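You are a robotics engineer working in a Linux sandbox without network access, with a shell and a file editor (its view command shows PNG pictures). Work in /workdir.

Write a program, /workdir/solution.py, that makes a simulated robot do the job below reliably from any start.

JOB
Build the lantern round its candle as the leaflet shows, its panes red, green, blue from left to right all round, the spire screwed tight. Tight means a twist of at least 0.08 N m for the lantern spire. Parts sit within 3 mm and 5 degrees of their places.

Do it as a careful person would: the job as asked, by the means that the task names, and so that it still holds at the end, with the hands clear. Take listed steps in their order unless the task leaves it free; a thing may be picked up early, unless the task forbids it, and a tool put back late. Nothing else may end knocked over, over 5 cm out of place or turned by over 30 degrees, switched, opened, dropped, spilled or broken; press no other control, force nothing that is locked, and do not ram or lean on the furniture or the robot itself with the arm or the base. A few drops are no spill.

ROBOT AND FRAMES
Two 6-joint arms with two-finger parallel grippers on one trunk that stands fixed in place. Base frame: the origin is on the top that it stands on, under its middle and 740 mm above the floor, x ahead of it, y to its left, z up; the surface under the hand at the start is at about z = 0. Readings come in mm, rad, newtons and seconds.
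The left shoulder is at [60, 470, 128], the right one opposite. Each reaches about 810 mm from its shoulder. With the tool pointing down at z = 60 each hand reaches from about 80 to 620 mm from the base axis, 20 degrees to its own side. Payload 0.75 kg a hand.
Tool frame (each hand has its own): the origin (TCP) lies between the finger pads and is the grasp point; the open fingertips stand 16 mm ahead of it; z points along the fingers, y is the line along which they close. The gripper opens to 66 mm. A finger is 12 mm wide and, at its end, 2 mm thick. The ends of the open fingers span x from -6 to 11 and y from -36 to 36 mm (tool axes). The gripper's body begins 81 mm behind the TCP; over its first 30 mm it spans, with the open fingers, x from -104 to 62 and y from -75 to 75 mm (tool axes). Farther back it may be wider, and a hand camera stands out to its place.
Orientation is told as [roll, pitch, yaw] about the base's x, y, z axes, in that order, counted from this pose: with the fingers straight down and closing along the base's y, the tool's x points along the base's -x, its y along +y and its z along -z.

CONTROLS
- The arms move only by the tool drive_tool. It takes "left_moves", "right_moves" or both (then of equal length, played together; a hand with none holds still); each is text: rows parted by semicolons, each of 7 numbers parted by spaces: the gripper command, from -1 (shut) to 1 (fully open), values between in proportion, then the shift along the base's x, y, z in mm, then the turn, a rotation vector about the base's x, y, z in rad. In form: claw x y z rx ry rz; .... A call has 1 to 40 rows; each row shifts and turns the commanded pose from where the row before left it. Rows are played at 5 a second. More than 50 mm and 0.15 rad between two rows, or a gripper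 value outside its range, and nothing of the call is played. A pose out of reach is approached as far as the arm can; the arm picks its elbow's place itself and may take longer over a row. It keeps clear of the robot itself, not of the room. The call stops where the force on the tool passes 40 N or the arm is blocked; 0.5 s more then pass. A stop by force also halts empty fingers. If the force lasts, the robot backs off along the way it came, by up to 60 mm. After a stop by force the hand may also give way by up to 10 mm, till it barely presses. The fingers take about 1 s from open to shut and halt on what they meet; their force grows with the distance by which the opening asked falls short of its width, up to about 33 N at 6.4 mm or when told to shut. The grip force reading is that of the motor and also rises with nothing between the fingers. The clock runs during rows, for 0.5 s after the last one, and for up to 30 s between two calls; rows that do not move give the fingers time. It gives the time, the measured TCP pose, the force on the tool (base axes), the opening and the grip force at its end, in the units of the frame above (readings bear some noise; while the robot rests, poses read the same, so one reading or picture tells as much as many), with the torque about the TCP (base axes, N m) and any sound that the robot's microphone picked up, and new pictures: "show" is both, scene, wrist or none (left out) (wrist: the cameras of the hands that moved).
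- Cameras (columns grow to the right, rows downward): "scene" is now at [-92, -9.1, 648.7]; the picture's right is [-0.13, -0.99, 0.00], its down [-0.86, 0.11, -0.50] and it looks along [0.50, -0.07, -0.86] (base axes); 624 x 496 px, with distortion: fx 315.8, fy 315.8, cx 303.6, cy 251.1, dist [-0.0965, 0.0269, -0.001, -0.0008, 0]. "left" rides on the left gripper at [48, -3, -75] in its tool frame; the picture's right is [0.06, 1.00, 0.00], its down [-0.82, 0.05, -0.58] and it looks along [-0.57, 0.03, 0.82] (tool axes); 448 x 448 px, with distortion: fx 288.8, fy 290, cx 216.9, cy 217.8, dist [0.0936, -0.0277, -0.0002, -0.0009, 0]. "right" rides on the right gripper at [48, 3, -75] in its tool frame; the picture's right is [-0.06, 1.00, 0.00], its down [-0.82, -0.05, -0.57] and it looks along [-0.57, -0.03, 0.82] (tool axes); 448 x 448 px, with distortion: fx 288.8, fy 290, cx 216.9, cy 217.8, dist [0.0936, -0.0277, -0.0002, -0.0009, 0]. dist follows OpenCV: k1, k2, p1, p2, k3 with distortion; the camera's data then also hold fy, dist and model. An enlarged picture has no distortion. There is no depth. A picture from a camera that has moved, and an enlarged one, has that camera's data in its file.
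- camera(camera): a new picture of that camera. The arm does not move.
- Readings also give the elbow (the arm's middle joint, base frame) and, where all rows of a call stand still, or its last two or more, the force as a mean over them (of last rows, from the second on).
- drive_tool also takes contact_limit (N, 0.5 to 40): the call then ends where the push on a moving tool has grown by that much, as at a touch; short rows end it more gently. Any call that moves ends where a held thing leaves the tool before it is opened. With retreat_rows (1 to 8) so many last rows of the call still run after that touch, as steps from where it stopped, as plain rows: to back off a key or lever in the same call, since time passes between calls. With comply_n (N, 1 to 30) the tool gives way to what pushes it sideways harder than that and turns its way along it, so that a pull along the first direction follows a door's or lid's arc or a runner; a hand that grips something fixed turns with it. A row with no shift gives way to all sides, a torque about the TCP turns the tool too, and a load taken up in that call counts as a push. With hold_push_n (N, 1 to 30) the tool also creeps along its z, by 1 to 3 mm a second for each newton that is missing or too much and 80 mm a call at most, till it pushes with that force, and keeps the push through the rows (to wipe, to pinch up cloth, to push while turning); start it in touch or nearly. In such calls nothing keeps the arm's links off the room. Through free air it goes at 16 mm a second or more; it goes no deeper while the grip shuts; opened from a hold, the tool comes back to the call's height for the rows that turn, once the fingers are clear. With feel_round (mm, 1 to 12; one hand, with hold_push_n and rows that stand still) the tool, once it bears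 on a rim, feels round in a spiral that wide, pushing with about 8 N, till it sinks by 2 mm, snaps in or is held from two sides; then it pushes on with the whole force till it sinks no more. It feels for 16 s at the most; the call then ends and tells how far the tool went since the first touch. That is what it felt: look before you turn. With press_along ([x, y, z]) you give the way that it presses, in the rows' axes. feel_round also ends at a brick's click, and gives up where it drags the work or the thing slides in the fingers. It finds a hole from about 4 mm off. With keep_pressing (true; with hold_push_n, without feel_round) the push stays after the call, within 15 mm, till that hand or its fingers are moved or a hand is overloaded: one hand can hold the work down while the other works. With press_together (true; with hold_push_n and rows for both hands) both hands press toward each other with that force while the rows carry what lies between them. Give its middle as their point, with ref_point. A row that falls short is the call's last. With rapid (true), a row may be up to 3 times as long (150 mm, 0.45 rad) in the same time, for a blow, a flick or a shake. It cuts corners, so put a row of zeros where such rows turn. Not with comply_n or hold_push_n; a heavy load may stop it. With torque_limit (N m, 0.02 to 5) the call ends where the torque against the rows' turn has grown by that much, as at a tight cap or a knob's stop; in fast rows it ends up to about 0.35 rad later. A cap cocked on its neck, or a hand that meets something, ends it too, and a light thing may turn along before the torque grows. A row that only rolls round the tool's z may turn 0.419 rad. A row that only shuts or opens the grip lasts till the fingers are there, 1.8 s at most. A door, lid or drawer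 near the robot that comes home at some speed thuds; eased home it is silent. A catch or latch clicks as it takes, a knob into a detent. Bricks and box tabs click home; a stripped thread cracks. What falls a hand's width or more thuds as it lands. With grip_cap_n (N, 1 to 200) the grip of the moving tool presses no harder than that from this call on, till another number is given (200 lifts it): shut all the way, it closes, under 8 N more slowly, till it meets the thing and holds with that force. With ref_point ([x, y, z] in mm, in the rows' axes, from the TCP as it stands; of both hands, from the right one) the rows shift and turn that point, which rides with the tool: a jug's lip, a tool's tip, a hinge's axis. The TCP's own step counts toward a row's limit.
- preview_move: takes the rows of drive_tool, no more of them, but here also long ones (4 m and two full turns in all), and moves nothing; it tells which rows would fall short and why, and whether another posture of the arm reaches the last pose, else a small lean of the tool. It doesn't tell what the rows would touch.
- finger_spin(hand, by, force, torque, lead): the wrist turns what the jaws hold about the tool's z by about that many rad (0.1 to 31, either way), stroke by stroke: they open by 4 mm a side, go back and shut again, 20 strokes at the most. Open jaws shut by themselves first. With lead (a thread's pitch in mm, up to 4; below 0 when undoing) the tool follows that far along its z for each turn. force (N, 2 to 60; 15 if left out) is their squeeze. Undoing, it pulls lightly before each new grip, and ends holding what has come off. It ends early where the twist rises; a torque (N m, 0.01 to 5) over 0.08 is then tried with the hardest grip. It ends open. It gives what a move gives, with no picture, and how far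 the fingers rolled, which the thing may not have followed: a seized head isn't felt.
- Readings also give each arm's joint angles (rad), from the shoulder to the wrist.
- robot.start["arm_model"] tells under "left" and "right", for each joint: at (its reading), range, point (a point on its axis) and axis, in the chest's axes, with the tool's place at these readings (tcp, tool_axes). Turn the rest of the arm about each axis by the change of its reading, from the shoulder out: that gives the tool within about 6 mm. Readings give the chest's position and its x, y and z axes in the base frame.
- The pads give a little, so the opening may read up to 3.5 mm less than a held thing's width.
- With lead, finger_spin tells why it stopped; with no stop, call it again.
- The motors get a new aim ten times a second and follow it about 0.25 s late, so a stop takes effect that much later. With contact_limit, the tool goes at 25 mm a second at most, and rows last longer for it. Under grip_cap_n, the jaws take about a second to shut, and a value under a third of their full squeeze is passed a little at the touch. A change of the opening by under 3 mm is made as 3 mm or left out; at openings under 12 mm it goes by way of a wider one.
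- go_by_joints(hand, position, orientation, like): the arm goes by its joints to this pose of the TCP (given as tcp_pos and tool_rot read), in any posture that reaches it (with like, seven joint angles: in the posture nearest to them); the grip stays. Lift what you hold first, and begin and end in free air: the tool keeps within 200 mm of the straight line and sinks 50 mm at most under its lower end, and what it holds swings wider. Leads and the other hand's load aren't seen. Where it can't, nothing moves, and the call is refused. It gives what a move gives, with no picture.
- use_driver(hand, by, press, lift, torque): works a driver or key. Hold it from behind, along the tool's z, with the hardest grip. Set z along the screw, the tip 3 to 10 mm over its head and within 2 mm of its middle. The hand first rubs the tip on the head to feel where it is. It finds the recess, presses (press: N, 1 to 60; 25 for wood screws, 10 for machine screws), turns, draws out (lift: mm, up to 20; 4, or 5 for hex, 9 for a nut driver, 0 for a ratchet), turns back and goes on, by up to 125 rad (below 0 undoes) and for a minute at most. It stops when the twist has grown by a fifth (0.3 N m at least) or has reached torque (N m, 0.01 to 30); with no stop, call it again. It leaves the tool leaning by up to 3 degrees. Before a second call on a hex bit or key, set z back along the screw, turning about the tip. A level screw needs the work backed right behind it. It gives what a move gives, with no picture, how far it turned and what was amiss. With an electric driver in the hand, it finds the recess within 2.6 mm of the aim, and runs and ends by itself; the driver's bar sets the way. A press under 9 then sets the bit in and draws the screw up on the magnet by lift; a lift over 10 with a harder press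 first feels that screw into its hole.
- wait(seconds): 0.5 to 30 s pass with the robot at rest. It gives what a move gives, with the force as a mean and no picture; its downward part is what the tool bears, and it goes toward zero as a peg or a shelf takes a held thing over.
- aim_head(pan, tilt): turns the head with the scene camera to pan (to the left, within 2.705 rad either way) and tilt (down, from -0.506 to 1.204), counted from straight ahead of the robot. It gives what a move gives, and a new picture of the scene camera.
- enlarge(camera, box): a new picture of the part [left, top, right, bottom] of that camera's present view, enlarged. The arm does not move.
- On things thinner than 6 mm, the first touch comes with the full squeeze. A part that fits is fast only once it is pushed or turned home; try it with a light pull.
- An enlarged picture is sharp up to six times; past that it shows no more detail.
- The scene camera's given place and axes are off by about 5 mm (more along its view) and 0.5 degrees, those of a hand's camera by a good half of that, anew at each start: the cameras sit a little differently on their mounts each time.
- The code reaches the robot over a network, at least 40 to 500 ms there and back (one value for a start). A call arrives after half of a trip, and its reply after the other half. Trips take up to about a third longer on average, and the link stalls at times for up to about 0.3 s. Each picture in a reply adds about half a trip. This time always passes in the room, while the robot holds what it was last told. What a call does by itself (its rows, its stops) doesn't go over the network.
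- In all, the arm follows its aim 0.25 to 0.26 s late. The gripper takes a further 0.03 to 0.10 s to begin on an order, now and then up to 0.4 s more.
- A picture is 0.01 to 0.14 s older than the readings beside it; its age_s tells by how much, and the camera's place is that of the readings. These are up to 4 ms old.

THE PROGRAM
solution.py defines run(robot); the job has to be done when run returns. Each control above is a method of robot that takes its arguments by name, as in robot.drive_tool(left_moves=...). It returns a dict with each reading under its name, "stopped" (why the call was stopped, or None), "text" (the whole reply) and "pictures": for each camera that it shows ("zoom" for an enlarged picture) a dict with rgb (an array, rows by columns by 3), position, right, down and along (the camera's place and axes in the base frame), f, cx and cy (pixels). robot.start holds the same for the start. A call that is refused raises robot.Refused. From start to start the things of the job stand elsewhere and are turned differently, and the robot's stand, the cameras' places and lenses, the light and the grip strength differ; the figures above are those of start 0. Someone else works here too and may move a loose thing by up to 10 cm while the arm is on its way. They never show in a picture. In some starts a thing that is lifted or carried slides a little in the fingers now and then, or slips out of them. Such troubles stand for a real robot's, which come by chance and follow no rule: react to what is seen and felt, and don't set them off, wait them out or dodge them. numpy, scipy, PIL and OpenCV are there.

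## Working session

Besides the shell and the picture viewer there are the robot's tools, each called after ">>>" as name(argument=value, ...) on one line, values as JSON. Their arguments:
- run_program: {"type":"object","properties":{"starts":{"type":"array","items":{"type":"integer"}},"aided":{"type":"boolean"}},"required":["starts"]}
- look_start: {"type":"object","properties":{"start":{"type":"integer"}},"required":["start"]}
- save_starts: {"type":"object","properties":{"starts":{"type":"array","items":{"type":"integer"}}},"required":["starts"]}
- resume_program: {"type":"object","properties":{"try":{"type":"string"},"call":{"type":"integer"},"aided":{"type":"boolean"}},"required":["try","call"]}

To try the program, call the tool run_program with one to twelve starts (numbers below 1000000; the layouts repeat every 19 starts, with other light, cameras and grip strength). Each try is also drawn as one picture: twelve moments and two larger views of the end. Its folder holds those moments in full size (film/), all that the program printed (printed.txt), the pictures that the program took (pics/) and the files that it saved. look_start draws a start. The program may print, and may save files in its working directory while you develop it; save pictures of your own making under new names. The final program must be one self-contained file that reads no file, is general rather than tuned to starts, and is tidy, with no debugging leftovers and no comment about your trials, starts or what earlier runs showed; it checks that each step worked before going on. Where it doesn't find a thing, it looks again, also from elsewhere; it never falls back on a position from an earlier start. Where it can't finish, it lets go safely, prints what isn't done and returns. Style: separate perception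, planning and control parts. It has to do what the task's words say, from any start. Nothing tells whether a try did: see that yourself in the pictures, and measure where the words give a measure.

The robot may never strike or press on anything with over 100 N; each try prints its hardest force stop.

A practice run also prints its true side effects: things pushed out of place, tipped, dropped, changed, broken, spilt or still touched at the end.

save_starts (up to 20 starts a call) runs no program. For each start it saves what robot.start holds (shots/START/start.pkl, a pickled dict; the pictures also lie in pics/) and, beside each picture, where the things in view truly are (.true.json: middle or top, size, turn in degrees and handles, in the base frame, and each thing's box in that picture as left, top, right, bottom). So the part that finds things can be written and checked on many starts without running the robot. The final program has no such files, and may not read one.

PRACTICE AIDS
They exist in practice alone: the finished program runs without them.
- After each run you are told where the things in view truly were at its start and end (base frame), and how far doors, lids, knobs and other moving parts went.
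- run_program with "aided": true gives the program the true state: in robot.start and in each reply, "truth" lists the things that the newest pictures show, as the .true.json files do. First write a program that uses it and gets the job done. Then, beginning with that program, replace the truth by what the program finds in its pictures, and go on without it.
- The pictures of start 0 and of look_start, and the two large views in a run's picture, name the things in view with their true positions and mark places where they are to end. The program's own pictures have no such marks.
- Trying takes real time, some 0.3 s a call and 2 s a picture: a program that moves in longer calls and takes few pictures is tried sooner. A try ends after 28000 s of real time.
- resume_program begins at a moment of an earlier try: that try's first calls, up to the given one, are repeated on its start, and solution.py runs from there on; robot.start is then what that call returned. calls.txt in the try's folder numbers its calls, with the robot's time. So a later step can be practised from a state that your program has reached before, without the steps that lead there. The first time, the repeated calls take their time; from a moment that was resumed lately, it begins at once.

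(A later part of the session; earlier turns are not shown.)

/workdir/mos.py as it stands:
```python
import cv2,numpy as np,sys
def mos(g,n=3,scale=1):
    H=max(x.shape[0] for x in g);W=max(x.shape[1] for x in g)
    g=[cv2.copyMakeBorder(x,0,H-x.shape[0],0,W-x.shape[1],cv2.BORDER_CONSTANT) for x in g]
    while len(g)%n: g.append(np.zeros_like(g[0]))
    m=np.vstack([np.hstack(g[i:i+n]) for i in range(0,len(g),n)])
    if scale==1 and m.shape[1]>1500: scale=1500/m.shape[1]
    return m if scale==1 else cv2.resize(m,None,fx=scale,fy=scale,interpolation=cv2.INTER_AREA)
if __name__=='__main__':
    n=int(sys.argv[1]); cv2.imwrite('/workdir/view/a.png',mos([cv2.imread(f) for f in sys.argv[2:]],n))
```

View /workdir/runs/043_start88/film.png

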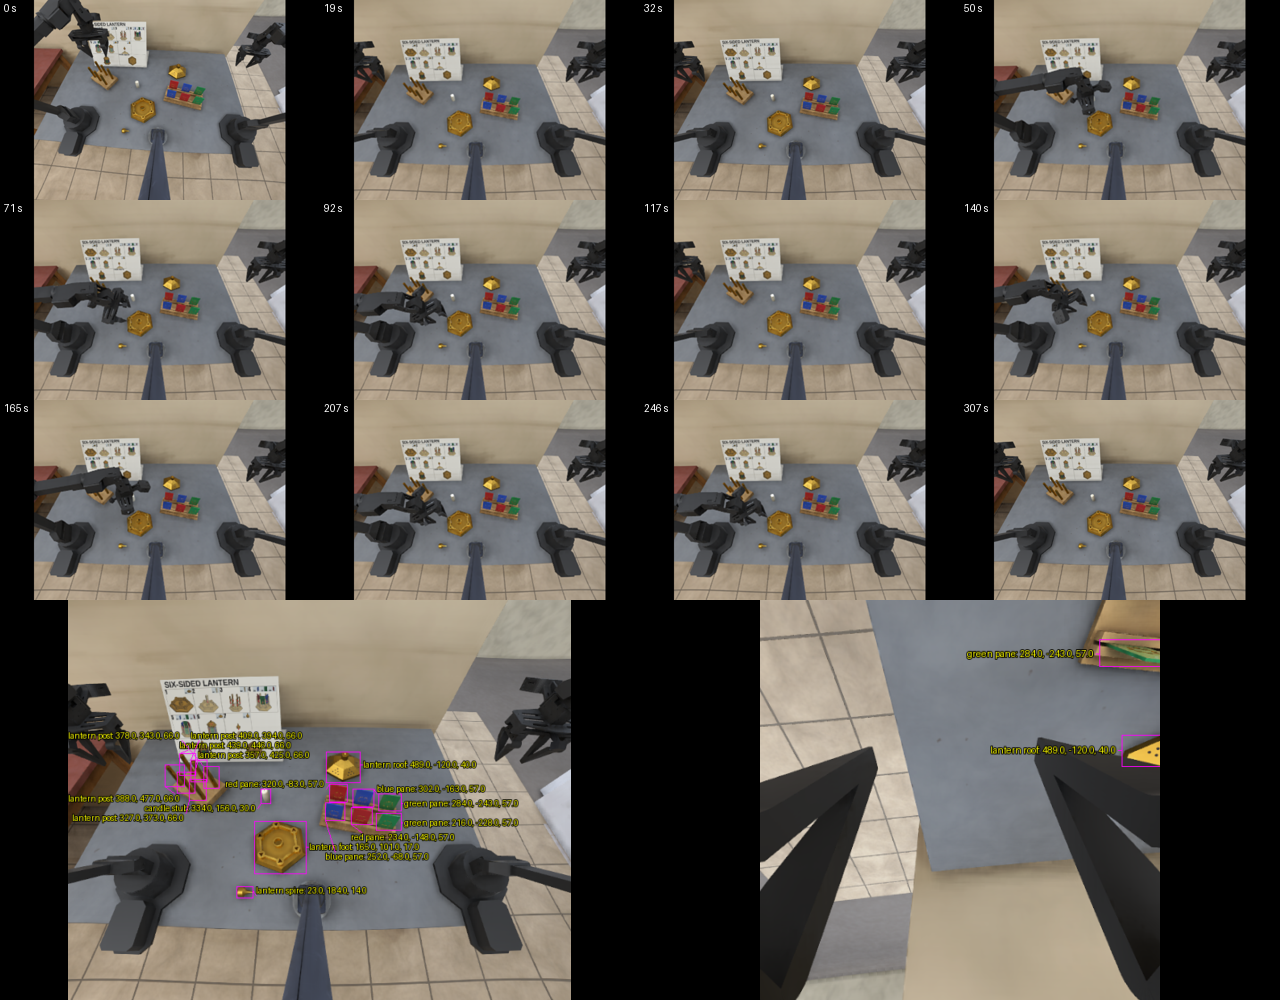

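```bash
cd /workdir && head -40 runs/043_start88/calls.txt | cut -c1-200; ls runs/043_start88/pics | head -40; cat src/i_calibration.py; cat stub.py
```

```text
1 0.8 s go_by_joints
2 4.3 s drive_tool
3 5.1 s go_by_joints
4 7.3 s drive_tool
5 8.4 s aim_head
6 10.8 s enlarge
7 11.0 s enlarge
8 11.2 s enlarge
9 11.4 s enlarge
10 12.7 s aim_head
11 19.1 s enlarge
12 19.8 s enlarge
13 21.2 s aim_head
14 24.2 s enlarge
15 25.6 s aim_head
16 30.5 s enlarge
17 32.2 s aim_head
18 33.5 s enlarge
19 34.9 s aim_head
20 36.7 s enlarge
21 38.6 s aim_head
22 42.2 s enlarge
23 44.0 s drive_tool
24 44.9 s go_by_joints
25 48.7 s drive_tool
26 48.8 s enlarge
27 48.9 s enlarge
28 50.2 s go_by_joints
29 53.9 s drive_tool
30 54.0 s enlarge
31 55.6 s go_by_joints
32 61.8 s drive_tool
33 61.9 s enlarge
34 63.7 s go_by_joints
35 71.3 s drive_tool
36 71.4 s enlarge
37 73.3 s drive_tool
38 74.3 s drive_tool
39 75.2 s go_by_joints
40 79.0 s drive_tool
000_left.json
000_left.png
000_right.json
000_right.png
000_scene.json
000_scene.png
006_scene.json
006_scene.png
007_zoom.json
007_zoom.png
008_zoom.json
008_zoom.png
009_zoom.json
009_zoom.png
010_zoom.json
010_zoom.png
011_scene.json
011_scene.png
012_zoom.json
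012_zoom.png
014_zoom.json
014_zoom.png
015_scene.json
015_scene.png
016_zoom.json
016_zoom.png
017_scene.json
017_scene.png
018_zoom.json
018_zoom.png
019_scene.json
019_scene.png
020_zoom.json
020_zoom.png
021_scene.json
021_scene.png
022_zoom.json
022_zoom.png
023_scene.json
023_scene.png
from h_arm import *
from scipy.optimize import least_squares
# =============================================================================
# Perception: where the hand and its camera truly are
# =============================================================================


def camera_mount(view, width):
    """The camera's pose in the tool's frame, from a view of the fingers placed at the nominal one."""
    fingers = gripper_shape(width)
    fingers.solids = []
    guesses = best_guesses(view, fingers, [np.eye(4)], 8, grain=0.6, normal=view.camera[:3, 2])
    found = fit([view], fingers, guesses[0], spread(2.5, 0.003), 4, anchor=np.eye(4))
    log("  fingers", found.support, found.pose[:3, 3])  # dev
    return inverse(found.pose) @ view.camera if found.support > SURE else view.camera


def sight_foot(arm, world, shots, reach):
    """For each shot (joint readings and a view) the readings, the foot's pose in the camera's frame and its support."""
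    sightings = []
    for q, view in shots:
        view.place(arm.tool_at(q) @ arm.mount)
        fingers = gripper_shape(arm.width), arm.tool_at(q), 1.0
        found = find_near(view, world, world.foot, [fingers], reach, 10, spread(20, 0.1))
        sightings.append((q, inverse(view.camera) @ found.pose, found.support))
    return sightings


def joint_offsets(arm, sightings, foot):
    """The offsets of the joint readings with which all sightings of the foot agree.

    Also gives the foot's pose and the worst misfit in mm.
    """
    def foot_pose(x):
        return nudged(foot, np.r_[x[6:8], 0, 0, 0, x[8]])

    def misfits(x):
        return np.array([difference(arm.chain.forward(q + x[:6]) @ arm.mount @ seen, foot_pose(x)) * LEVER
                         for q, seen, _ in sightings])

    doubt = np.array([0.02, 0.02, 0.03, 0.04, 0.04, 0.06, 6.0, 6.0, 0.03])
    x = least_squares(lambda x: np.r_[misfits(x).ravel() / 0.6, x / doubt], np.zeros(9), x_scale=doubt).x
    return x[:6], foot_pose(x), np.abs(misfits(x)).max()
import sys; sys.path[:0]=['/workdir','/workdir/src']
from m_job import *
def run(robot):
    job=Job(robot); attach(job); job.run()
```

```bash
cd /workdir && cp solution.py sol_043.py && cp stub.py solution.py; cat devhooks.py | head -70
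```

```text
"""development only: logging, overlays, checkpoints"""
import sys,pickle,os,time
sys.path[:0]=['/workdir','/workdir/src']
import numpy as np, cv2
np.set_printoptions(precision=2,suppress=True,linewidth=200)
DD=np.array([1,1,1,57.3,57.3,57.3])
class D: link=None; n=0; calls=0; t0=time.time()
def log(*a):
    t=D.link.readings['time_s'] if D.link else 0
    with open('log.txt','a') as f: print('%6.1f c%d'%(t,D.calls),*[('%.2f'%x if isinstance(x,float) else x) for x in a],file=f)
def show(view,shape,found,tag,before=None,screens=()):
    import dev
    from a_geometry import difference
    D.n+=1
    log(f'[{D.n}]',tag,'sup %.2f n %d'%(found.support,found.count),'' if before is None else difference(found.pose,before)*DD)
    os.makedirs('ov',exist_ok=True)
    im=dev.overlay(view,[(shape,found.pose)],1.25,screens); cv2.putText(im,f'{D.n} {tag} {found.support:.2f}',(4,16),0,0.5,(255,255,255),2)
    cv2.imwrite(f'ov/{D.n:03d}.jpg',im)
    pickle.dump(dict(rgb=cv2.imencode('.png',view.rgb)[1],f=view.f,cx=view.cx,cy=view.cy,camera=view.camera,found=found.pose,before=before,tag=tag,
        tools=[(a.pose,a.width) for a in D.job.arms],things=[(t.name,t.pose if t.known else None,t.local,('arm',D.job.arms.index(t.holder)) if t.holder in D.job.arms else None if t.holder is None else D.job.world.things.index(t.holder)) for t in D.job.world.things]),open(f'ov/{D.n:03d}.pkl','wb'))
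class Counting:
    def __init__(s,robot): s._r=robot; s.start=robot.start; s.Refused=robot.Refused
    def __getattr__(s,name):
        if name.startswith('__'): raise AttributeError(name)
        f=getattr(s._r,name)
        def g(**kw):
            r=f(**kw); D.calls+=1
            if r.get("stopped") and "asked for" not in r["stopped"]: log('STOPPED',name,r['stopped'])
            if r.get('sound'): log('SOUND',name,r['sound'])
            return r
        return g
def attach(job):
    D.link,D.job=job.link,job; job.link.robot=Counting(job.link.robot)
def checkpoint(job,name):
    import c_parts
    robot=job.link.robot; job.link.robot=None
    class P(pickle.Pickler):
        def persistent_id(s,o):
            for k,v in vars(c_parts).items():
                if v is o and isinstance(o,c_parts.Shape): return k
    os.makedirs('ck',exist_ok=True)
    P(open(f'ck/{name}.pkl','wb')).dump((job,D.calls)); job.link.robot=robot; log('CHECKPOINT',name,'call',D.calls)
def restore(robot,path):
    import e_world; e_world.Thing.slide=24.0; e_world.Thing.misses=[]
    import c_parts
    class U(pickle.Unpickler):
        def persistent_load(s,k): return getattr(c_parts,k)
    job,D.calls=U(open(path,'rb')).load(); job.link.robot=robot; attach(job); return job
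def truth_survey(job):
    from a_geometry import upright,turn,shift,EZ,EY,DEG,inverse,apply,pose
    import c_parts as C
    T=job.link.readings['truth']; W=job.world; g=lambda s:[t for t in T if s in t['name']]
    up=lambda t,d=0: upright([*t['centre'][:2],t['foot_top_z'][0]],(t['yaw']+d)*DEG)
    W.foot.put(up(g('foot')[0],90)); W.roof.put(up(g('roof')[0],90)); W.candle.put(up(g('candle')[0]))
    for rack,parts,name in((W.post_rack,W.posts,'post'),(W.pane_rack,W.panes,'pane')):
        ts=g(name); c=np.mean([t['centre'] for t in ts],0); rack.put(upright((c[0],c[1],0),ts[0]['yaw']*DEG))
        for p,t in zip(parts,ts):
            p.put(up(t),rack)
            if name=='pane': p.colour=t['name'].split()[0]
    s=g('spire')[0]; W.spire.put(upright(s['centre'],(s['yaw']+180)*DEG)@turn(EY,np.pi/2)@shift(z=-21))
    W.leaflet.put(upright((412.5,155,0),5.3*DEG))

def lag_log(arm,path,aims,sense,free):
    with open('lag.pkl','ab') as f: pickle.dump(dict(side=arm.side,path=path,aims=np.array(aims),sense=sense,free=free,q=arm.q,load=[t.name for t in D.job.world.load_of(arm)],jz=arm.chain.jacobian(arm.q)[2],call=D.calls,F=arm.reading('force')),f)

def play_log(arm,aim,reply):
    with open('play.pkl','ab') as f: pickle.dump(dict(side=arm.side,aim=aim,q=arm.q,call=D.calls,t=reply['time_s'],pos=arm.pose[:3,3],stopped=reply['stopped'],width=arm.width,T=arm.reading('wrist_torque'),by=[sys._getframe(k).f_code.co_name for k in (2,3)]),f)

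def log_error(e):
    import traceback
```

>>> run_program(starts=[88,93,78,85,86])

```text
start 88: the program ran to its end; ended at 304 s after 158 calls; force stops 0; side effects: none; picture: runs/044_start88/film.png
truly, at the start (base frame, mm): lantern foot middle [165.0, 101.0, 17.0], turned -20.0 degrees; candle stub middle [334.0, 156.0, 30.0], turned -86.0 degrees; lantern post middle [388.0, 477.0, 66.0], turned -31.0 degrees; lantern post middle [357.0, 425.0, 66.0], turned -31.0 degrees; lantern post middle [327.0, 373.0, 66.0], turned -31.0 degrees; lantern post middle [439.0, 446.0, 66.0], turned -31.0 degrees; lantern post middle [409.0, 394.0, 66.0], turned -31.0 degrees; lantern post middle [378.0, 343.0, 66.0], turned -31.0 degrees; red pane middle [234.0, -148.0, 57.0], turned -103.0 degrees; green pane middle [284.0, -243.0, 57.0], turned -103.0 degrees; blue pane middle [252.0, -68.0, 57.0], turned -103.0 degrees; red pane middle [320.0, -83.0, 57.0], turned -103.0 degrees; green pane middle [216.0, -228.0, 57.0], turned -103.0 degrees; blue pane middle [302.0, -163.0, 57.0], turned -103.0 degrees; lantern roof middle [489.0, -120.0, 40.0], turned -96.0 degrees; lantern spire middle [23.0, 184.0, 14.0], turned 90.0 degrees
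truly, at the end (base frame, mm): lantern foot middle [165.0, 101.0, 17.0], turned -20.0 degrees; candle stub middle [334.0, 156.0, 30.0], turned -86.0 degrees; lantern post middle [388.0, 477.0, 66.0], turned -31.0 degrees; lantern post middle [357.0, 425.0, 66.0], turned -31.0 degrees; lantern post middle [327.0, 373.0, 66.0], turned -31.0 degrees; lantern post middle [439.0, 446.0, 66.0], turned -31.0 degrees; lantern post middle [409.0, 394.0, 66.0], turned -31.0 degrees; lantern post middle [378.0, 343.0, 66.0], turned -31.0 degrees; red pane middle [234.0, -148.0, 57.0], turned -103.0 degrees; green pane middle [284.0, -243.0, 57.0], turned -103.0 degrees; blue pane middle [252.0, -68.0, 57.0], turned -103.0 degrees; red pane middle [320.0, -83.0, 57.0], turned -103.0 degrees; green pane middle [216.0, -228.0, 57.0], turned -103.0 degrees; blue pane middle [302.0, -163.0, 57.0], turned -103.0 degrees; lantern roof middle [489.0, -120.0, 40.0], turned -96.0 degrees; lantern spire middle [23.0, 184.0, 14.0], turned 90.0 degrees
Trouble: the foot is not where it was.
Trouble: the foot is not where it was.
Trouble: the foot is not where it was.
Trouble: the foot is not where it was.
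Trouble: the foot is not where it was.
Trouble: the foot is not where it was.
Trouble: the foot is not where it was.
Not done: bring the foot within reach of both hands; set the candle in its cup; set post 1 in its socket; set post 2 in its socket; set post 3 in its socket; set post 4 in its socket; set post 5 in its socket; set post 6 in its socket; slide in pane 1 (red); slide in pane 2 (green); slide in pane 3 (blue); slide in pane 4 (red); slide in pane 5 (green); slide in pane 6 (blue); put the roof on; screw the spire tight; centre the roof

start 93: the program ran to its end; ended at 884 s after 438 calls; force stops 0; side effects: none; picture: runs/044_start93/film.png
truly, at the start (base frame, mm): lantern foot middle [243.0, 145.0, 17.0], turned 19.0 degrees; candle stub middle [297.0, -16.0, 30.0], turned 4.0 degrees; lantern post middle [339.0, 490.0, 66.0], turned 11.0 degrees; lantern post middle [351.0, 431.0, 66.0], turned 11.0 degrees; lantern post middle [362.0, 373.0, 66.0], turned 11.0 degrees; lantern post middle [398.0, 502.0, 66.0], turned 11.0 degrees; lantern post middle [410.0, 443.0, 66.0], turned 11.0 degrees; lantern post middle [421.0, 384.0, 66.0], turned 11.0 degrees; red pane middle [198.0, -218.0, 57.0], turned -93.0 degrees; green pane middle [264.0, -303.0, 57.0], turned -93.0 degrees; blue pane middle [202.0, -136.0, 57.0], turned -93.0 degrees; red pane middle [272.0, -139.0, 57.0], turned -93.0 degrees; green pane middle [194.0, -300.0, 57.0], turned -93.0 degrees; blue pane middle [268.0, -221.0, 57.0], turned -93.0 degrees; lantern roof middle [415.0, -216.0, 40.0], turned -37.0 degrees; lantern spire middle [92.0, 263.0, 14.0], turned 3.0 degrees
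truly, at the end (base frame, mm): lantern foot middle [166.0, 23.0, 17.0], turned 59.0 degrees; lantern post middle [114.0, 54.0, 73.0], turned -92.0 degrees; lantern post middle [113.0, -6.0, 73.0], turned -152.0 degrees; lantern post middle [164.0, -37.0, 73.0], turned -92.0 degrees; lantern post middle [167.0, 83.0, 73.0], turned -151.0 degrees; lantern post middle [218.0, 52.0, 73.0], turned 28.0 degrees; lantern post middle [217.0, -8.0, 73.0], turned -32.0 degrees; red pane middle [193.0, 67.0, 80.0], turned 148.0 degrees; green pane middle [141.0, 69.0, 80.0], turned -152.0 degrees; red pane middle [139.0, -21.0, 80.0], turned -32.0 degrees; blue pane middle [114.0, 24.0, 80.0], turned 88.0 degrees; lantern roof middle [166.0, 23.0, 160.0], turned -3.0 degrees; lantern spire middle [166.0, 23.0, 212.0], turned -80.0 degrees; post block middle [380.0, 437.0, 13.0], turned -79.0 degrees; pane block middle [230.0, -220.0, 14.0], turned -93.0 degrees; leaflet middle [596.0, 335.0, 133.0], turned -85.0 degrees
Trouble: the left arm was held up (stopped in row 6 (left hand): the held thing left the tool; the commanded pose is now the measured one).
The lantern is built.

start 78: the program ran to its end; ended at 709 s after 338 calls; force stops 0; side effects: none; picture: runs/044_start78/film.png
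truly, at the start (base frame, mm): lantern foot middle [211.0, 90.0, 17.0], turned 52.0 degrees; candle stub middle [458.0, 276.0, 30.0], turned 98.0 degrees; lantern post middle [340.0, 412.0, 66.0], turned -16.0 degrees; lantern post middle [324.0, 354.0, 66.0], turned -16.0 degrees; lantern post middle [308.0, 296.0, 66.0], turned -16.0 degrees; lantern post middle [397.0, 396.0, 66.0], turned -16.0 degrees; lantern post middle [381.0, 338.0, 66.0], turned -16.0 degrees; lantern post middle [365.0, 280.0, 66.0], turned -16.0 degrees; red pane middle [182.0, -171.0, 57.0], turned -112.0 degrees; green pane middle [216.0, -274.0, 57.0], turned -112.0 degrees; blue pane middle [213.0, -96.0, 57.0], turned -112.0 degrees; red pane middle [278.0, -122.0, 57.0], turned -112.0 degrees; green pane middle [151.0, -247.0, 57.0], turned -112.0 degrees; blue pane middle [247.0, -198.0, 57.0], turned -112.0 degrees; lantern roof middle [505.0, -114.0, 40.0], turned 20.0 degrees; lantern spire middle [195.0, 354.0, 14.0], turned -179.0 degrees
truly, at the end (base frame, mm): lantern foot middle [265.0, 38.0, 17.0], turned 52.0 degrees; candle stub middle [264.0, 37.0, 47.0], turned 118.0 degrees; lantern post middle [273.0, 97.0, 73.0], turned -38.0 degrees; lantern post middle [321.0, 61.0, 73.0], turned -98.0 degrees; lantern post middle [257.0, -22.0, 73.0], turned -98.0 degrees; lantern post middle [218.0, 75.0, 73.0], turned 22.0 degrees; lantern post middle [210.0, 15.0, 73.0], turned -157.0 degrees; lantern post middle [313.0, 1.0, 73.0], turned -158.0 degrees; red pane middle [270.0, 52.0, 61.0], turned -27.0 degrees; green pane middle [215.0, -274.0, 57.0], turned -112.0 degrees; blue pane middle [213.0, -95.0, 57.0], turned -112.0 degrees; red pane middle [278.0, -122.0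, 57.0], turned -112.0 degrees; green pane middle [151.0, -247.0, 57.0], turned -112.0 degrees; blue pane middle [246.0, -198.0, 57.0], turned -112.0 degrees; lantern roof middle [505.0, -114.0, 40.0], turned 20.0 degrees; lantern spire middle [195.0, 354.0, 14.0], turned -179.0 degrees
Trouble: the foot is not where it was.
Trouble: the pane is not where it was.
Trouble: the pane is not where it was.
Trouble: the pane is not where it was.
Trouble: the pane is not where it was.
Trouble: the pane is not where it was.
Trouble: the pane is not where it was.
Trouble: the pane is not where it was.
Not done: slide in pane 1 (red); slide in pane 2 (green); slide in pane 3 (blue); slide in pane 4 (red); slide in pane 5 (green); slide in pane 6 (blue); put the roof on; screw the spire tight; centre the roof

start 85: the program ran to its end; ended at 916 s after 430 calls; force stops 0; side effects: none; picture: runs/044_start85/film.png
truly, at the start (base frame, mm): lantern foot middle [322.0, 57.0, 17.0], turned -174.0 degrees; candle stub middle [89.0, 75.0, 30.0], turned -100.0 degrees; lantern post middle [192.0, 336.0, 66.0], turned 31.0 degrees; lantern post middle [222.0, 285.0, 66.0], turned 31.0 degrees; lantern post middle [253.0, 233.0, 66.0], turned 31.0 degrees; lantern post middle [244.0, 367.0, 66.0], turned 31.0 degrees; lantern post middle [274.0, 315.0, 66.0], turned 31.0 degrees; lantern post middle [305.0, 264.0, 66.0], turned 31.0 degrees; red pane middle [188.0, -206.0, 57.0], turned -89.0 degrees; green pane middle [260.0, -287.0, 57.0], turned -89.0 degrees; blue pane middle [186.0, -124.0, 57.0], turned -89.0 degrees; red pane middle [256.0, -123.0, 57.0], turned -89.0 degrees; green pane middle [190.0, -288.0, 57.0], turned -89.0 degrees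; blue pane middle [258.0, -205.0, 57.0], turned -89.0 degrees; lantern roof middle [411.0, -207.0, 40.0], turned 68.0 degrees; lantern spire middle [97.0, 268.0, 14.0], turned 161.0 degrees
truly, at the end (base frame, mm): lantern foot middle [170.0, 21.0, 17.0], turned 169.0 degrees; lantern post middle [125.0, 61.0, 73.0], turned 18.0 degrees; lantern post middle [215.0, -18.0, 73.0], turned -42.0 degrees; lantern post middle [158.0, -37.0, 73.0], turned -102.0 degrees; lantern post middle [182.0, 80.0, 73.0], turned -42.0 degrees; lantern post middle [227.0, 40.0, 73.0], turned -101.0 degrees; lantern post middle [113.0, 2.0, 73.0], turned -42.0 degrees; green pane middle [136.0, -17.0, 80.0], turned -42.0 degrees; red pane middle [119.0, 32.0, 80.0], turned 78.0 degrees; green pane middle [205.0, 60.0, 80.0], turned 139.0 degrees; blue pane middle [154.0, 70.0, 80.0], turned -162.0 degrees; lantern roof middle [170.0, 21.0, 160.0], turned -14.0 degrees; lantern spire middle [170.0, 21.0, 212.0], turned -25.0 degrees; post block middle [248.0, 300.0, 13.0], turned -59.0 degrees; pane block middle [221.0, -206.0, 14.0], turned -88.0 degrees
The lantern is built.

start 86: the program ran to its end; ended at 952 s after 487 calls; force stops 0; side effects: none; picture: runs/044_start86/film.png
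truly, at the start (base frame, mm): lantern foot middle [319.0, 73.0, 17.0], turned -167.0 degrees; candle stub middle [133.0, 41.0, 30.0], turned -108.0 degrees; lantern post middle [342.0, 390.0, 66.0], turned -3.0 degrees; lantern post middle [339.0, 330.0, 66.0], turned -3.0 degrees; lantern post middle [336.0, 270.0, 66.0], turned -3.0 degrees; lantern post middle [402.0, 387.0, 66.0], turned -3.0 degrees; lantern post middle [399.0, 327.0, 66.0], turned -3.0 degrees; lantern post middle [396.0, 267.0, 66.0], turned -3.0 degrees; red pane middle [219.0, -202.0, 57.0], turned -98.0 degrees; green pane middle [277.0, -293.0, 57.0], turned -98.0 degrees; blue pane middle [231.0, -121.0, 57.0], turned -98.0 degrees; red pane middle [300.0, -131.0, 57.0], turned -98.0 degrees; green pane middle [208.0, -283.0, 57.0], turned -98.0 degrees; blue pane middle [289.0, -212.0, 57.0], turned -98.0 degrees; lantern roof middle [453.0, -244.0, 40.0], turned -129.0 degrees; lantern spire middle [247.0, 439.0, 14.0], turned 148.0 degrees
truly, at the end (base frame, mm): lantern foot middle [170.0, 31.0, 17.0], turned 168.0 degrees; candle stub middle [170.0, 30.0, 46.0], turned -150.0 degrees; lantern post middle [125.0, 71.0, 73.0], turned -103.0 degrees; lantern post middle [113.0, 13.0, 73.0], turned -42.0 degrees; lantern post middle [157.0, -28.0, 73.0], turned -102.0 degrees; lantern post middle [183.0, 90.0, 73.0], turned -42.0 degrees; lantern post middle [227.0, 49.0, 73.0], turned 17.0 degrees; lantern post middle [214.0, -10.0, 73.0], turned -43.0 degrees; red pane middle [221.0, 19.0, 80.0], turned -103.0 degrees; green pane middle [319.0, -2.0, 2.0], turned -121.0 degrees; blue pane middle [231.0, -121.0, 57.0], turned -99.0 degrees; red pane middle [300.0, -132.0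, 57.0], turned -99.0 degrees; green pane middle [205.0, -283.0, 57.0], turned -99.0 degrees; blue pane middle [287.0, -213.0, 57.0], turned -99.0 degrees; lantern roof middle [453.0, -244.0, 40.0], turned -129.0 degrees; lantern spire middle [247.0, 439.0, 14.0], turned 148.0 degrees
Trouble: the post sticks.
Trouble: the pane is not where it was.
Trouble: the right arm has no grasp for the pane.
Trouble: the pane is not where it was.
Trouble: the pane is not where it was.
Trouble: the right arm has no grasp for the pane.
Trouble: the right arm has no grasp for the pane.
Trouble: the right arm has no grasp for the pane.
Not done: slide in pane 2 (green); slide in pane 3 (blue); slide in pane 4 (red); slide in pane 5 (green); slide in pane 6 (blue); put the roof on; screw the spire tight; centre the roof
```

```bash
cd /workdir; grep -v "search" runs/044_start88/log.txt | head -50 | cut -c1-200
```

```text
   0.0 c0 == find the parts
   8.4 c9 found leaflet [534.74 321.4  141.  ] 0.00 
  12.3 c11 found pane rack [ 274.68 -153.59   14.  ] 0.00 
  12.3 c12 pane shares [[0.94 0.94 0.94 0.93 0.92 0.95]
 [0.   0.   0.   0.   0.   0.  ]]
  20.9 c14 found foot [172.9  103.45  16.5 ] 0.00 
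  25.1 c16 found post rack [392.22 412.13  13.  ] 0.00 
  31.3 c18 found roof [ 495.41 -118.53   40.  ] 0.00 
  33.8 c20 found spire [ 32.09 188.19  13.94] 90.84 
  37.5 c22 found candle [341.91 158.43  30.  ] 0.00 
  37.5 c22 CHECKPOINT 0 call 22
  37.5 c22 == bring the foot within reach of both hands
  37.5 c22 site [165.  45.   0.] foot [172.9  103.45  16.5 ]
  47.2 c26   fingers 0.72 [4.09 2.9  1.35]
  47.2 c27   calibration [0.94]
  52.5 c30   calibration [0.94 0.93]
  60.3 c33   calibration [0.94 0.92 0.89]
  69.8 c36   calibration [0.94 0.93 0.89 0.98]
  69.8 c36 TROUBLE the foot is not where it was
  69.8 c36   from calibrate < ready < prepare_site
  78.6 c42 found foot [172.9  103.45  16.5 ] 0.00 
  78.6 c42 == bring the foot within reach of both hands
  78.6 c42 site [165.  45.   0.] foot [172.9  103.45  16.5 ]
  85.6 c46   fingers 0.71 [4.45 2.49 0.19]
  85.6 c47   calibration [0.93]
  90.9 c50   calibration [0.93 0.94]
  98.6 c53   calibration [0.93 0.94 0.88]
 108.0 c56   calibration [0.93 0.94 0.88 0.98]
 108.0 c56 TROUBLE the foot is not where it was
 108.0 c56   from calibrate < ready < prepare_site
 116.8 c62 found foot [172.91 103.46  16.5 ] 0.00 
 116.8 c62 == bring the foot within reach of both hands
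 116.8 c62 site [165.  45.   0.] foot [172.91 103.46  16.5 ]
 123.9 c66   fingers 0.72 [4.24 2.73 0.87]
 123.9 c67   calibration [0.94]
 129.2 c70   calibration [0.94 0.93]
 136.9 c73   calibration [0.94 0.93 0.88]
 146.3 c76   calibration [0.94 0.93 0.88 0.97]
 146.3 c76 TROUBLE the foot is not where it was
 146.3 c76   from calibrate < ready < prepare_site
 155.1 c82 found foot [172.9  103.46  16.5 ] 0.00 
 155.1 c82 == bring the foot within reach of both hands
 155.1 c82 site [165.  45.   0.] foot [172.9  103.46  16.5 ]
 162.1 c86   fingers 0.73 [4.31 2.65 0.66]
 162.1 c87   calibration [0.94]
 167.3 c90   calibration [0.94 0.93]
 175.1 c93   calibration [0.94 0.93 0.9 ]
 184.7 c96   calibration [0.94 0.93 0.9  0.97]
 184.7 c96 TROUBLE the foot is not where it was
 184.7 c96   from calibrate < ready < prepare_site
```

```bash
cd /workdir && awk '/== slide in pane 1/{f=1} f' runs/044_start78/log.txt | head -60 | cut -c1-200; grep -n "site\|dragged\|TROUBLE" runs/044_start78/log.txt | head
```

```text
 393.1 c188 == slide in pane 1 (red)
 407.3 c194   fingers 1.00 [0.02 1.76 0.92]
 407.3 c195   calibration [0.86]
 414.4 c198   calibration [0.86 0.88]
 423.7 c201   calibration [0.86 0.88 0.87]
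 435.0 c204   calibration [0.86 0.88 0.87 0.89]
 435.0 c204 calibrated right [-15.76  -8.45   8.96  31.15  22.27   0.92] misfit 0.48
 442.9 c207 [56] pane rack sup 0.85 n 1345 [ 8.46  6.66 -2.22  0.46  0.98 -0.2 ]
 446.9 c208 at pane [-0.75  1.15  0.25  0.19  0.08 -0.17] tilt 30.77
 449.0 c209 width 51.00
 458.4 c213 [57] held pane sup 1.00 n 191 [ 6.55  8.47 -8.16  3.86 -2.73 -0.01]
 458.4 c213   colour red [0.99 0.   0.  ]
 458.4 c214 [58] foot sup 0.86 n 1749 [-0.29  0.01  0.28 -0.06 -0.05 -0.08]
 462.5 c215   over [ -0.55  -0.47 105.99]
 465.1 c216   lower 89.00 [ 0.16  0.94 90.16] [ 4.5 12.6  3.8]
 466.8 c217   lower 83.50 [-0.26 -0.62 81.86] [3.3 7.2 3.6]
 466.8 c218 [59] held pane sup 0.91 n 183 [ 0.34 -0.19 -0.78  0.46  0.56 -0.01]
 466.8 c218   colour red [0.99 0.   0.  ]
 466.8 c218   seen [-0.64 -0.67 81.08]
 470.9 c219   lower 19.00 [ 0.18 -2.21 18.91] [0.8 1.4 2.8]
 474.2 c222 [60] pane sup 0.37 n 32 [-1.1   2.71 -0.05 -0.24  0.09  0.14]
 474.2 c222 TROUBLE the pane is not where it was
 474.2 c222   from sight < insert < fit < fit_pane < <lambda>
 492.1 c229 [61] foot sup 0.81 n 1501 [ 1.11 -2.91  0.21 -0.11  0.48 -0.53]
 492.1 c230 [62] place pane 0.00 0.00 sup 0.00 n 0 [0. 0. 0. 0. 0. 0.]
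 492.1 c230 [63] place pane 0.02 0.45 sup 0.11 n 6 [-0.94  0.83 -0.16  0.11  0.06  1.3 ]
 492.1 c230 [64] place pane 0.00 0.00 sup 1.00 n 3 [-1.04  0.19 -0.12 -0.    0.03 -0.86]
 492.1 c230 [65] place pane 0.00 0.24 sup 0.00 n 0 [ 0.7  -8.51  0.   -0.   -0.   -0.  ]
 492.1 c230 [66] place pane 0.00 0.34 sup 0.14 n 9 [ 6.12 -5.91 -0.12 -0.07  0.04  5.75]
 492.1 c230 [67] place pane 0.00 0.00 sup 0.03 n 1 [ 5.51 -5.99 -0.15 -0.02 -0.1   2.08]
 500.1 c233 [68] foot sup 0.86 n 1889 [-0.8  -2.67  0.03 -0.41 -0.19  0.02]
 500.1 c234 [69] place pane 0.00 0.00 sup 0.03 n 2 [ 2.82 -2.36 -0.07 -0.01 -0.    3.97]
 500.1 c234 [70] place pane 0.00 0.00 sup 0.63 n 29 [-1.74 -1.19  0.12  0.01  0.02 -0.94]
 500.1 c234 [71] place pane 0.00 0.00 sup 0.09 n 5 [ 0.2   3.03 -0.01  0.   -0.   -0.07]
 500.1 c234 [72] place pane 0.00 0.00 sup 0.50 n 28 [-1.33  1.12  0.07  0.    0.01 -0.03]
 500.1 c234 [73] place pane 0.00 0.00 sup 0.02 n 1 [-1.14 -2.08  0.01  0.01  0.01  2.11]
 500.1 c234 [74] place pane 0.00 0.00 sup 0.05 n 1 [ 1.55  3.13  0.01 -0.01 -0.    3.11]
 509.9 c238 [75] search pane [0.24] sup 0.19 n 0 
 513.4 c240 [76] search pane [0.56 0.  ] sup 0.67 n 0 
 513.4 c241 [77] search pane [0.56 0.  ] sup 0.00 n 0 
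 513.4 c241 found pane [ 321.62 -174.21    2.08] 90.02 
 513.4 c241 == slide in pane 1 (red)
 513.4 c241 lay out 36 [array([ 350., -180.]), array([ 335., -225.]), array([ 380., -210.])]
 528.1 c244 [78] pane sup 0.26 n 61 [-4.14 23.82 -0.21 -0.45 -0.13 -0.25]
 528.1 c244 TROUBLE the pane is not where it was
 528.1 c244   from sight < spot < take < lay_out < stand < fetch < fit < fit_pane < <lambda>
 535.8 c249 [79] pane rack sup 0.83 n 1557 [ 0.04 -0.66 -0.38 -0.58  0.79 -0.22]
 535.8 c250 [80] place pane 0.00 0.00 sup 0.51 n 104 [ 7.   16.5  -1.07 -0.56  0.3  -0.04]
 542.7 c253 [81] pane rack sup 0.83 n 1714 [-0.33  2.05  1.28  0.67 -0.77  0.09]
 542.7 c254 [82] place pane 0.00 0.00 sup 0.34 n 108 [17.32  9.13  2.49  0.49  0.15 -0.34]
 553.1 c258 [83] search pane [0.29] sup 0.49 n 0 
 556.6 c260 [84] search pane [0.59 0.  ] sup 0.43 n 0 
 556.6 c261 [85] search pane [0.59 0.  ] sup 0.00 n 0 
 562.1 c263 [86] search pane [0.] sup 0.00 n 0 
 562.1 c263 TROUBLE the pane is not where it was
 562.1 c263   from survey
 571.6 c268 [87] pane rack sup 0.84 n 1549 [ 1.53 -2.17 -1.24 -0.5   0.71 -0.2 ]
 571.6 c269 [88] place pane 0.00 0.00 sup 0.49 n 100 [ 7.58 17.49 -0.89 -0.77  0.26 -0.49]
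 578.5 c272 [89] pane rack sup 0.84 n 1726 [-0.87  3.14  1.92  0.66 -0.86 -0.02]
 578.5 c273 [90] place pane 0.00 0.00 sup 0.32 n 107 [18.45  6.99  2.28 -0.72 -0.48  0.14]
30:  61.1 c30 site [165.  45.   0.] foot [197.94  82.45  16.5 ]
38: 106.5 c47 TROUBLE the foot is not where it was
39: 106.5 c47   from sight < spot < take < slide_foot < prepare_site
43: 117.3 c53 site [250.  30.   0.] foot [251.72  30.15  16.5 ]
178: 474.2 c222 TROUBLE the pane is not where it was
201: 528.1 c244 TROUBLE the pane is not where it was
211: 562.1 c263 TROUBLE the pane is not where it was
222: 602.2 c282 TROUBLE the pane is not where it was
232: 637.8 c301 TROUBLE the pane is not where it was
241: 673.4 c319 TROUBLE the pane is not where it was
```

```bash
cd /workdir && awk '/== slide in pane 1/{f=1} f' runs/044_start86/log.txt | head -90 | cut -c1-200
```

```text
 361.8 c207 == slide in pane 1 (red)
 374.4 c213   fingers 1.00 [-0.04  1.84  1.14]
 374.4 c214   calibration [0.81]
 380.3 c217   calibration [0.81 0.9 ]
 388.6 c220   calibration [0.81 0.9  0.91]
 399.4 c223   calibration [0.81 0.9  0.91 0.9 ]
 399.4 c223 calibrated right [ -9.65   5.35   2.22  -0.48  37.56 -44.08] misfit 0.88
 408.9 c226 [58] pane rack sup 0.74 n 1032 [-10.89  -9.45  -0.49   0.13   1.57   0.85]
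 412.5 c227 at pane [ 1.52  0.38  1.68  0.1  -0.28  0.08] tilt 8.15
 414.0 c228 width 1.80
 420.9 c232 [59] held pane sup 0.94 n 206 [ 0.25 -0.01 -3.72 -0.19 -0.11 -0.31]
 420.9 c232   colour red [0.87 0.   0.  ]
 420.9 c233 [60] foot sup 0.92 n 1215 [ 0.98 -1.12 -0.   -0.04 -0.06  0.1 ]
 424.0 c234   over [  1.04   0.06 106.11]
 425.3 c235   over [  0.59   0.12 101.63]
 427.1 c236   lower 89.00 [ 1.52 -0.22 89.72] [ 3.6 10.9  3.7]
 428.6 c237   lower 83.50 [ 0.49  0.11 84.12] [ 3.9 10.9  2.6]
 428.6 c238 [61] held pane sup 0.94 n 183 [ 0.24  1.19 -0.45  0.37 -0.07  0.18]
 428.6 c238   colour red [0.89 0.   0.  ]
 428.6 c238   seen [ 1.71  0.13 83.67]
 432.7 c239   lower 1.00 [0.61 1.29 1.06] [0.6 3.1 3. ]
 435.8 c242 [62] pane sup 0.98 n 55 [-0.42 -0.34  0.25  0.01 -0.    0.28]
 435.8 c242   seated [-0.42 -0.34  0.25]
 435.8 c242 CHECKPOINT 9 call 242
 435.8 c242 == slide in pane 2 (green)
 443.3 c245 [63] pane rack sup 0.80 n 933 [-1.48 -0.64 -1.15  0.18  0.02  0.02]
 446.8 c246 at pane [ 0.07 -1.12 -0.16 -0.01 -0.09 -0.2 ] tilt 25.52
 448.8 c247 width 50.70
 462.4 c251 [64] held pane sup 0.99 n 194 [-3.25 -3.47  2.27 -2.53  1.99  0.2 ]
 462.4 c251   colour green [0.   0.99 0.  ]
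 462.4 c252 [65] foot sup 0.92 n 1640 [ 0.52  0.14  0.47  0.04  0.12 -0.04]
 465.6 c253   over [ -0.35  -0.76 105.07]
 467.7 c254   lower 89.00 [-0.83 -0.1  91.99] [ 1.7 10.5  3.6]
 469.3 c255   lower 83.50 [-0.98 -1.33 85.4 ] [ 2.4 10.   2.6]
 469.3 c256 [66] held pane sup 1.00 n 179 [-0.02  0.04 -0.31  0.09  0.08  0.01]
 469.3 c256   colour green [0.   0.99 0.  ]
 469.3 c256   seen [-1.02 -1.32 85.08]
 472.7 c257   lower 29.00 [-0.66  0.41 29.1 ] [0.4 2.7 2.1]
 475.6 c260 [67] pane sup 0.41 n 36 [-0.23  2.3   0.81  0.32 -0.25  0.08]
 475.6 c260 TROUBLE the pane is not where it was
 475.6 c260   from sight < insert < fit < fit_pane < <lambda>
 491.6 c267 [68] foot sup 0.83 n 1635 [ 3.49  3.39 -0.3   0.09 -0.05  1.54]
 491.6 c268 [69] place pane 0.00 0.00 sup 0.18 n 9 [-1.13  4.43  0.1   0.26 -0.23  0.41]
 491.6 c268 [70] place pane 0.00 0.00 sup 0.18 n 15 [ 0.21  2.74 -0.02 -0.06 -0.05  0.11]
 491.6 c268 [71] place pane 0.00 0.00 sup 0.45 n 9 [-1.69 -5.22  0.02 -0.    0.    1.59]
 491.6 c268 [72] place pane 0.00 0.00 sup 0.36 n 5 [-0.87 -8.79  0.12  0.07 -0.07  1.77]
 491.6 c268 [73] place pane 0.00 0.00 sup 0.24 n 16 [-0.24 -9.29  0.03 -0.    0.04  2.95]
 498.7 c271 [74] foot sup 0.89 n 1876 [-2.03 -1.41  0.05 -0.09 -0.04 -0.56]
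 498.7 c272 [75] place pane 0.04 0.25 sup 0.16 n 9 [ 3.94 -1.15  0.05  0.02 -0.   -3.59]
 498.7 c272 [76] place pane 0.00 0.00 sup 0.73 n 41 [ 1.15  0.48  0.03  0.01 -0.02  0.31]
 498.7 c272 [77] place pane 0.00 0.00 sup 0.09 n 5 [-0.89 -2.31 -0.02 -0.   -0.01  2.47]
 498.7 c272 [78] place pane 0.00 0.00 sup 0.41 n 23 [-1.5   1.61  0.04 -0.01  0.    0.31]
 498.7 c272 [79] place pane 0.00 0.00 sup 0.19 n 11 [ 3.49 -2.2   0.02 -0.01 -0.   -1.55]
 507.3 c276 [80] search pane [0.89 0.   0.  ] sup 0.53 n 0 
 507.3 c277 [81] search pane [0.89 0.   0.  ] sup 0.00 n 0 
 507.3 c278 [82] search pane [0.89 0.   0.  ] sup 0.00 n 0 
 512.4 c280 [83] search pane [0.89 0.   0.  ] sup 0.39 n 0 
 512.4 c281 [84] search pane [0.89 0.   0.  ] sup 0.00 n 0 
 512.4 c282 [85] search pane [0.89 0.   0.  ] sup 0.00 n 0 
 517.7 c284 [86] search pane [0.75 0.   0.  ] sup 0.79 n 0 
 517.7 c284 found pane [300.75 104.53   2.28] 90.92 
 517.7 c284 == slide in pane 2 (green)
 517.7 c284 lay out 1 [array([320.,   0.])]
 529.0 c287 [87] pane sup 0.65 n 160 [-14.03   0.67  -4.39  -1.27   3.36   2.69]
 532.2 c288 at pane [ 0.91  0.3   0.92  0.11 -0.07  0.27] tilt 17.50
 534.2 c289 width 50.70
 546.0 c293 [88] held pane sup 1.00 n 129 [ 3.14 -1.34  1.61  0.91  2.77 -0.33]
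 546.0 c293   colour green [0.   0.91 0.  ]
 549.2 c294   down [-0.04  0.03 -0.67  0.03  0.35 -0.1 ] [ 1.4 -2.3  2.7]
 552.1 c297 [89] pane sup 1.00 n 154 [-0.38  0.03 -1.42 -0.06 -0.46 -0.03]
 566.3 c302 [90] pane sup 0.95 n 230 [-5.71 -3.61 -1.07  0.55  0.01 -1.36]
 566.3 c302 TROUBLE the right arm has no grasp for the pane
 566.3 c302   from take < stand < fetch < fit < fit_pane < <lambda>
 569.1 c304 == slide in pane 2 (green)
 569.1 c304 lay out 7 [array([320., -15.]), array([380., -60.]), array([410., -90.])]
 581.1 c307 [91] pane sup 0.99 n 149 [ 1.1  -1.35  0.05 -0.53  0.24  0.33]
 584.1 c308 at pane [ 0.86 -0.72  0.41  0.15  0.07 -0.1 ] tilt 0.25
 585.8 c309 width 50.70
 591.2 c313 [92] held pane sup 1.00 n 119 [-0.65  1.33 -0.74 -0.52  0.34 -0.09]
 591.2 c313   colour green [0.   0.94 0.  ]
 594.2 c314   down [ 0.44 -0.93 -2.34 -0.25  0.21  0.05] [0.2 0.1 2.7]
 597.1 c317 [93] pane sup 0.84 n 118 [-0.67  2.09 -0.86 -0.75 -0.19  0.09]
 608.8 c320 [94] pane sup 0.69 n 176 [ 2.72 -4.16 -0.23  1.3  -0.03 -0.16]
 612.0 c321 at pane [ 1.74 -0.33 -0.5   0.11 -0.22  0.05] tilt 28.25
 614.0 c322 width 50.70
 628.9 c326 [95] held pane sup 1.00 n 216 [ 0.89  0.09 -5.62 -0.19 -0.29 -0.03]
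 628.9 c326   colour green [0.   0.91 0.  ]
 628.9 c327 [96] pane rack sup 0.77 n 519 [-0.58  0.47  1.54 -0.47  0.01 -0.24]
 631.6 c328   over [-0.7   0.49 25.69]
 633.7 c329   lower 11.00 [ 0.62 -1.34 14.91] [-1.3 -0.5 12.7]
```

```bash
cd /workdir && python ov.py 044 78 57 58 59 60 && cp view/a.png view/b.png && python ov.py 044 86 64 65 66 67; cat ov.py
```

```text
"""ov.py run start n n n ... : mosaic of overlays"""
import sys,glob,cv2
from mos import mos
d=glob.glob(f'/workdir/runs/{int(sys.argv[1]):03d}_start{sys.argv[2]}')[0]
g=[cv2.imread(f'{d}/ov/{int(n):03d}.jpg') for n in sys.argv[3:]]
cv2.imwrite('/workdir/view/a.png',mos(g,min(len(g),4 if len(g)>6 or len(g)==4 else 3)))
```

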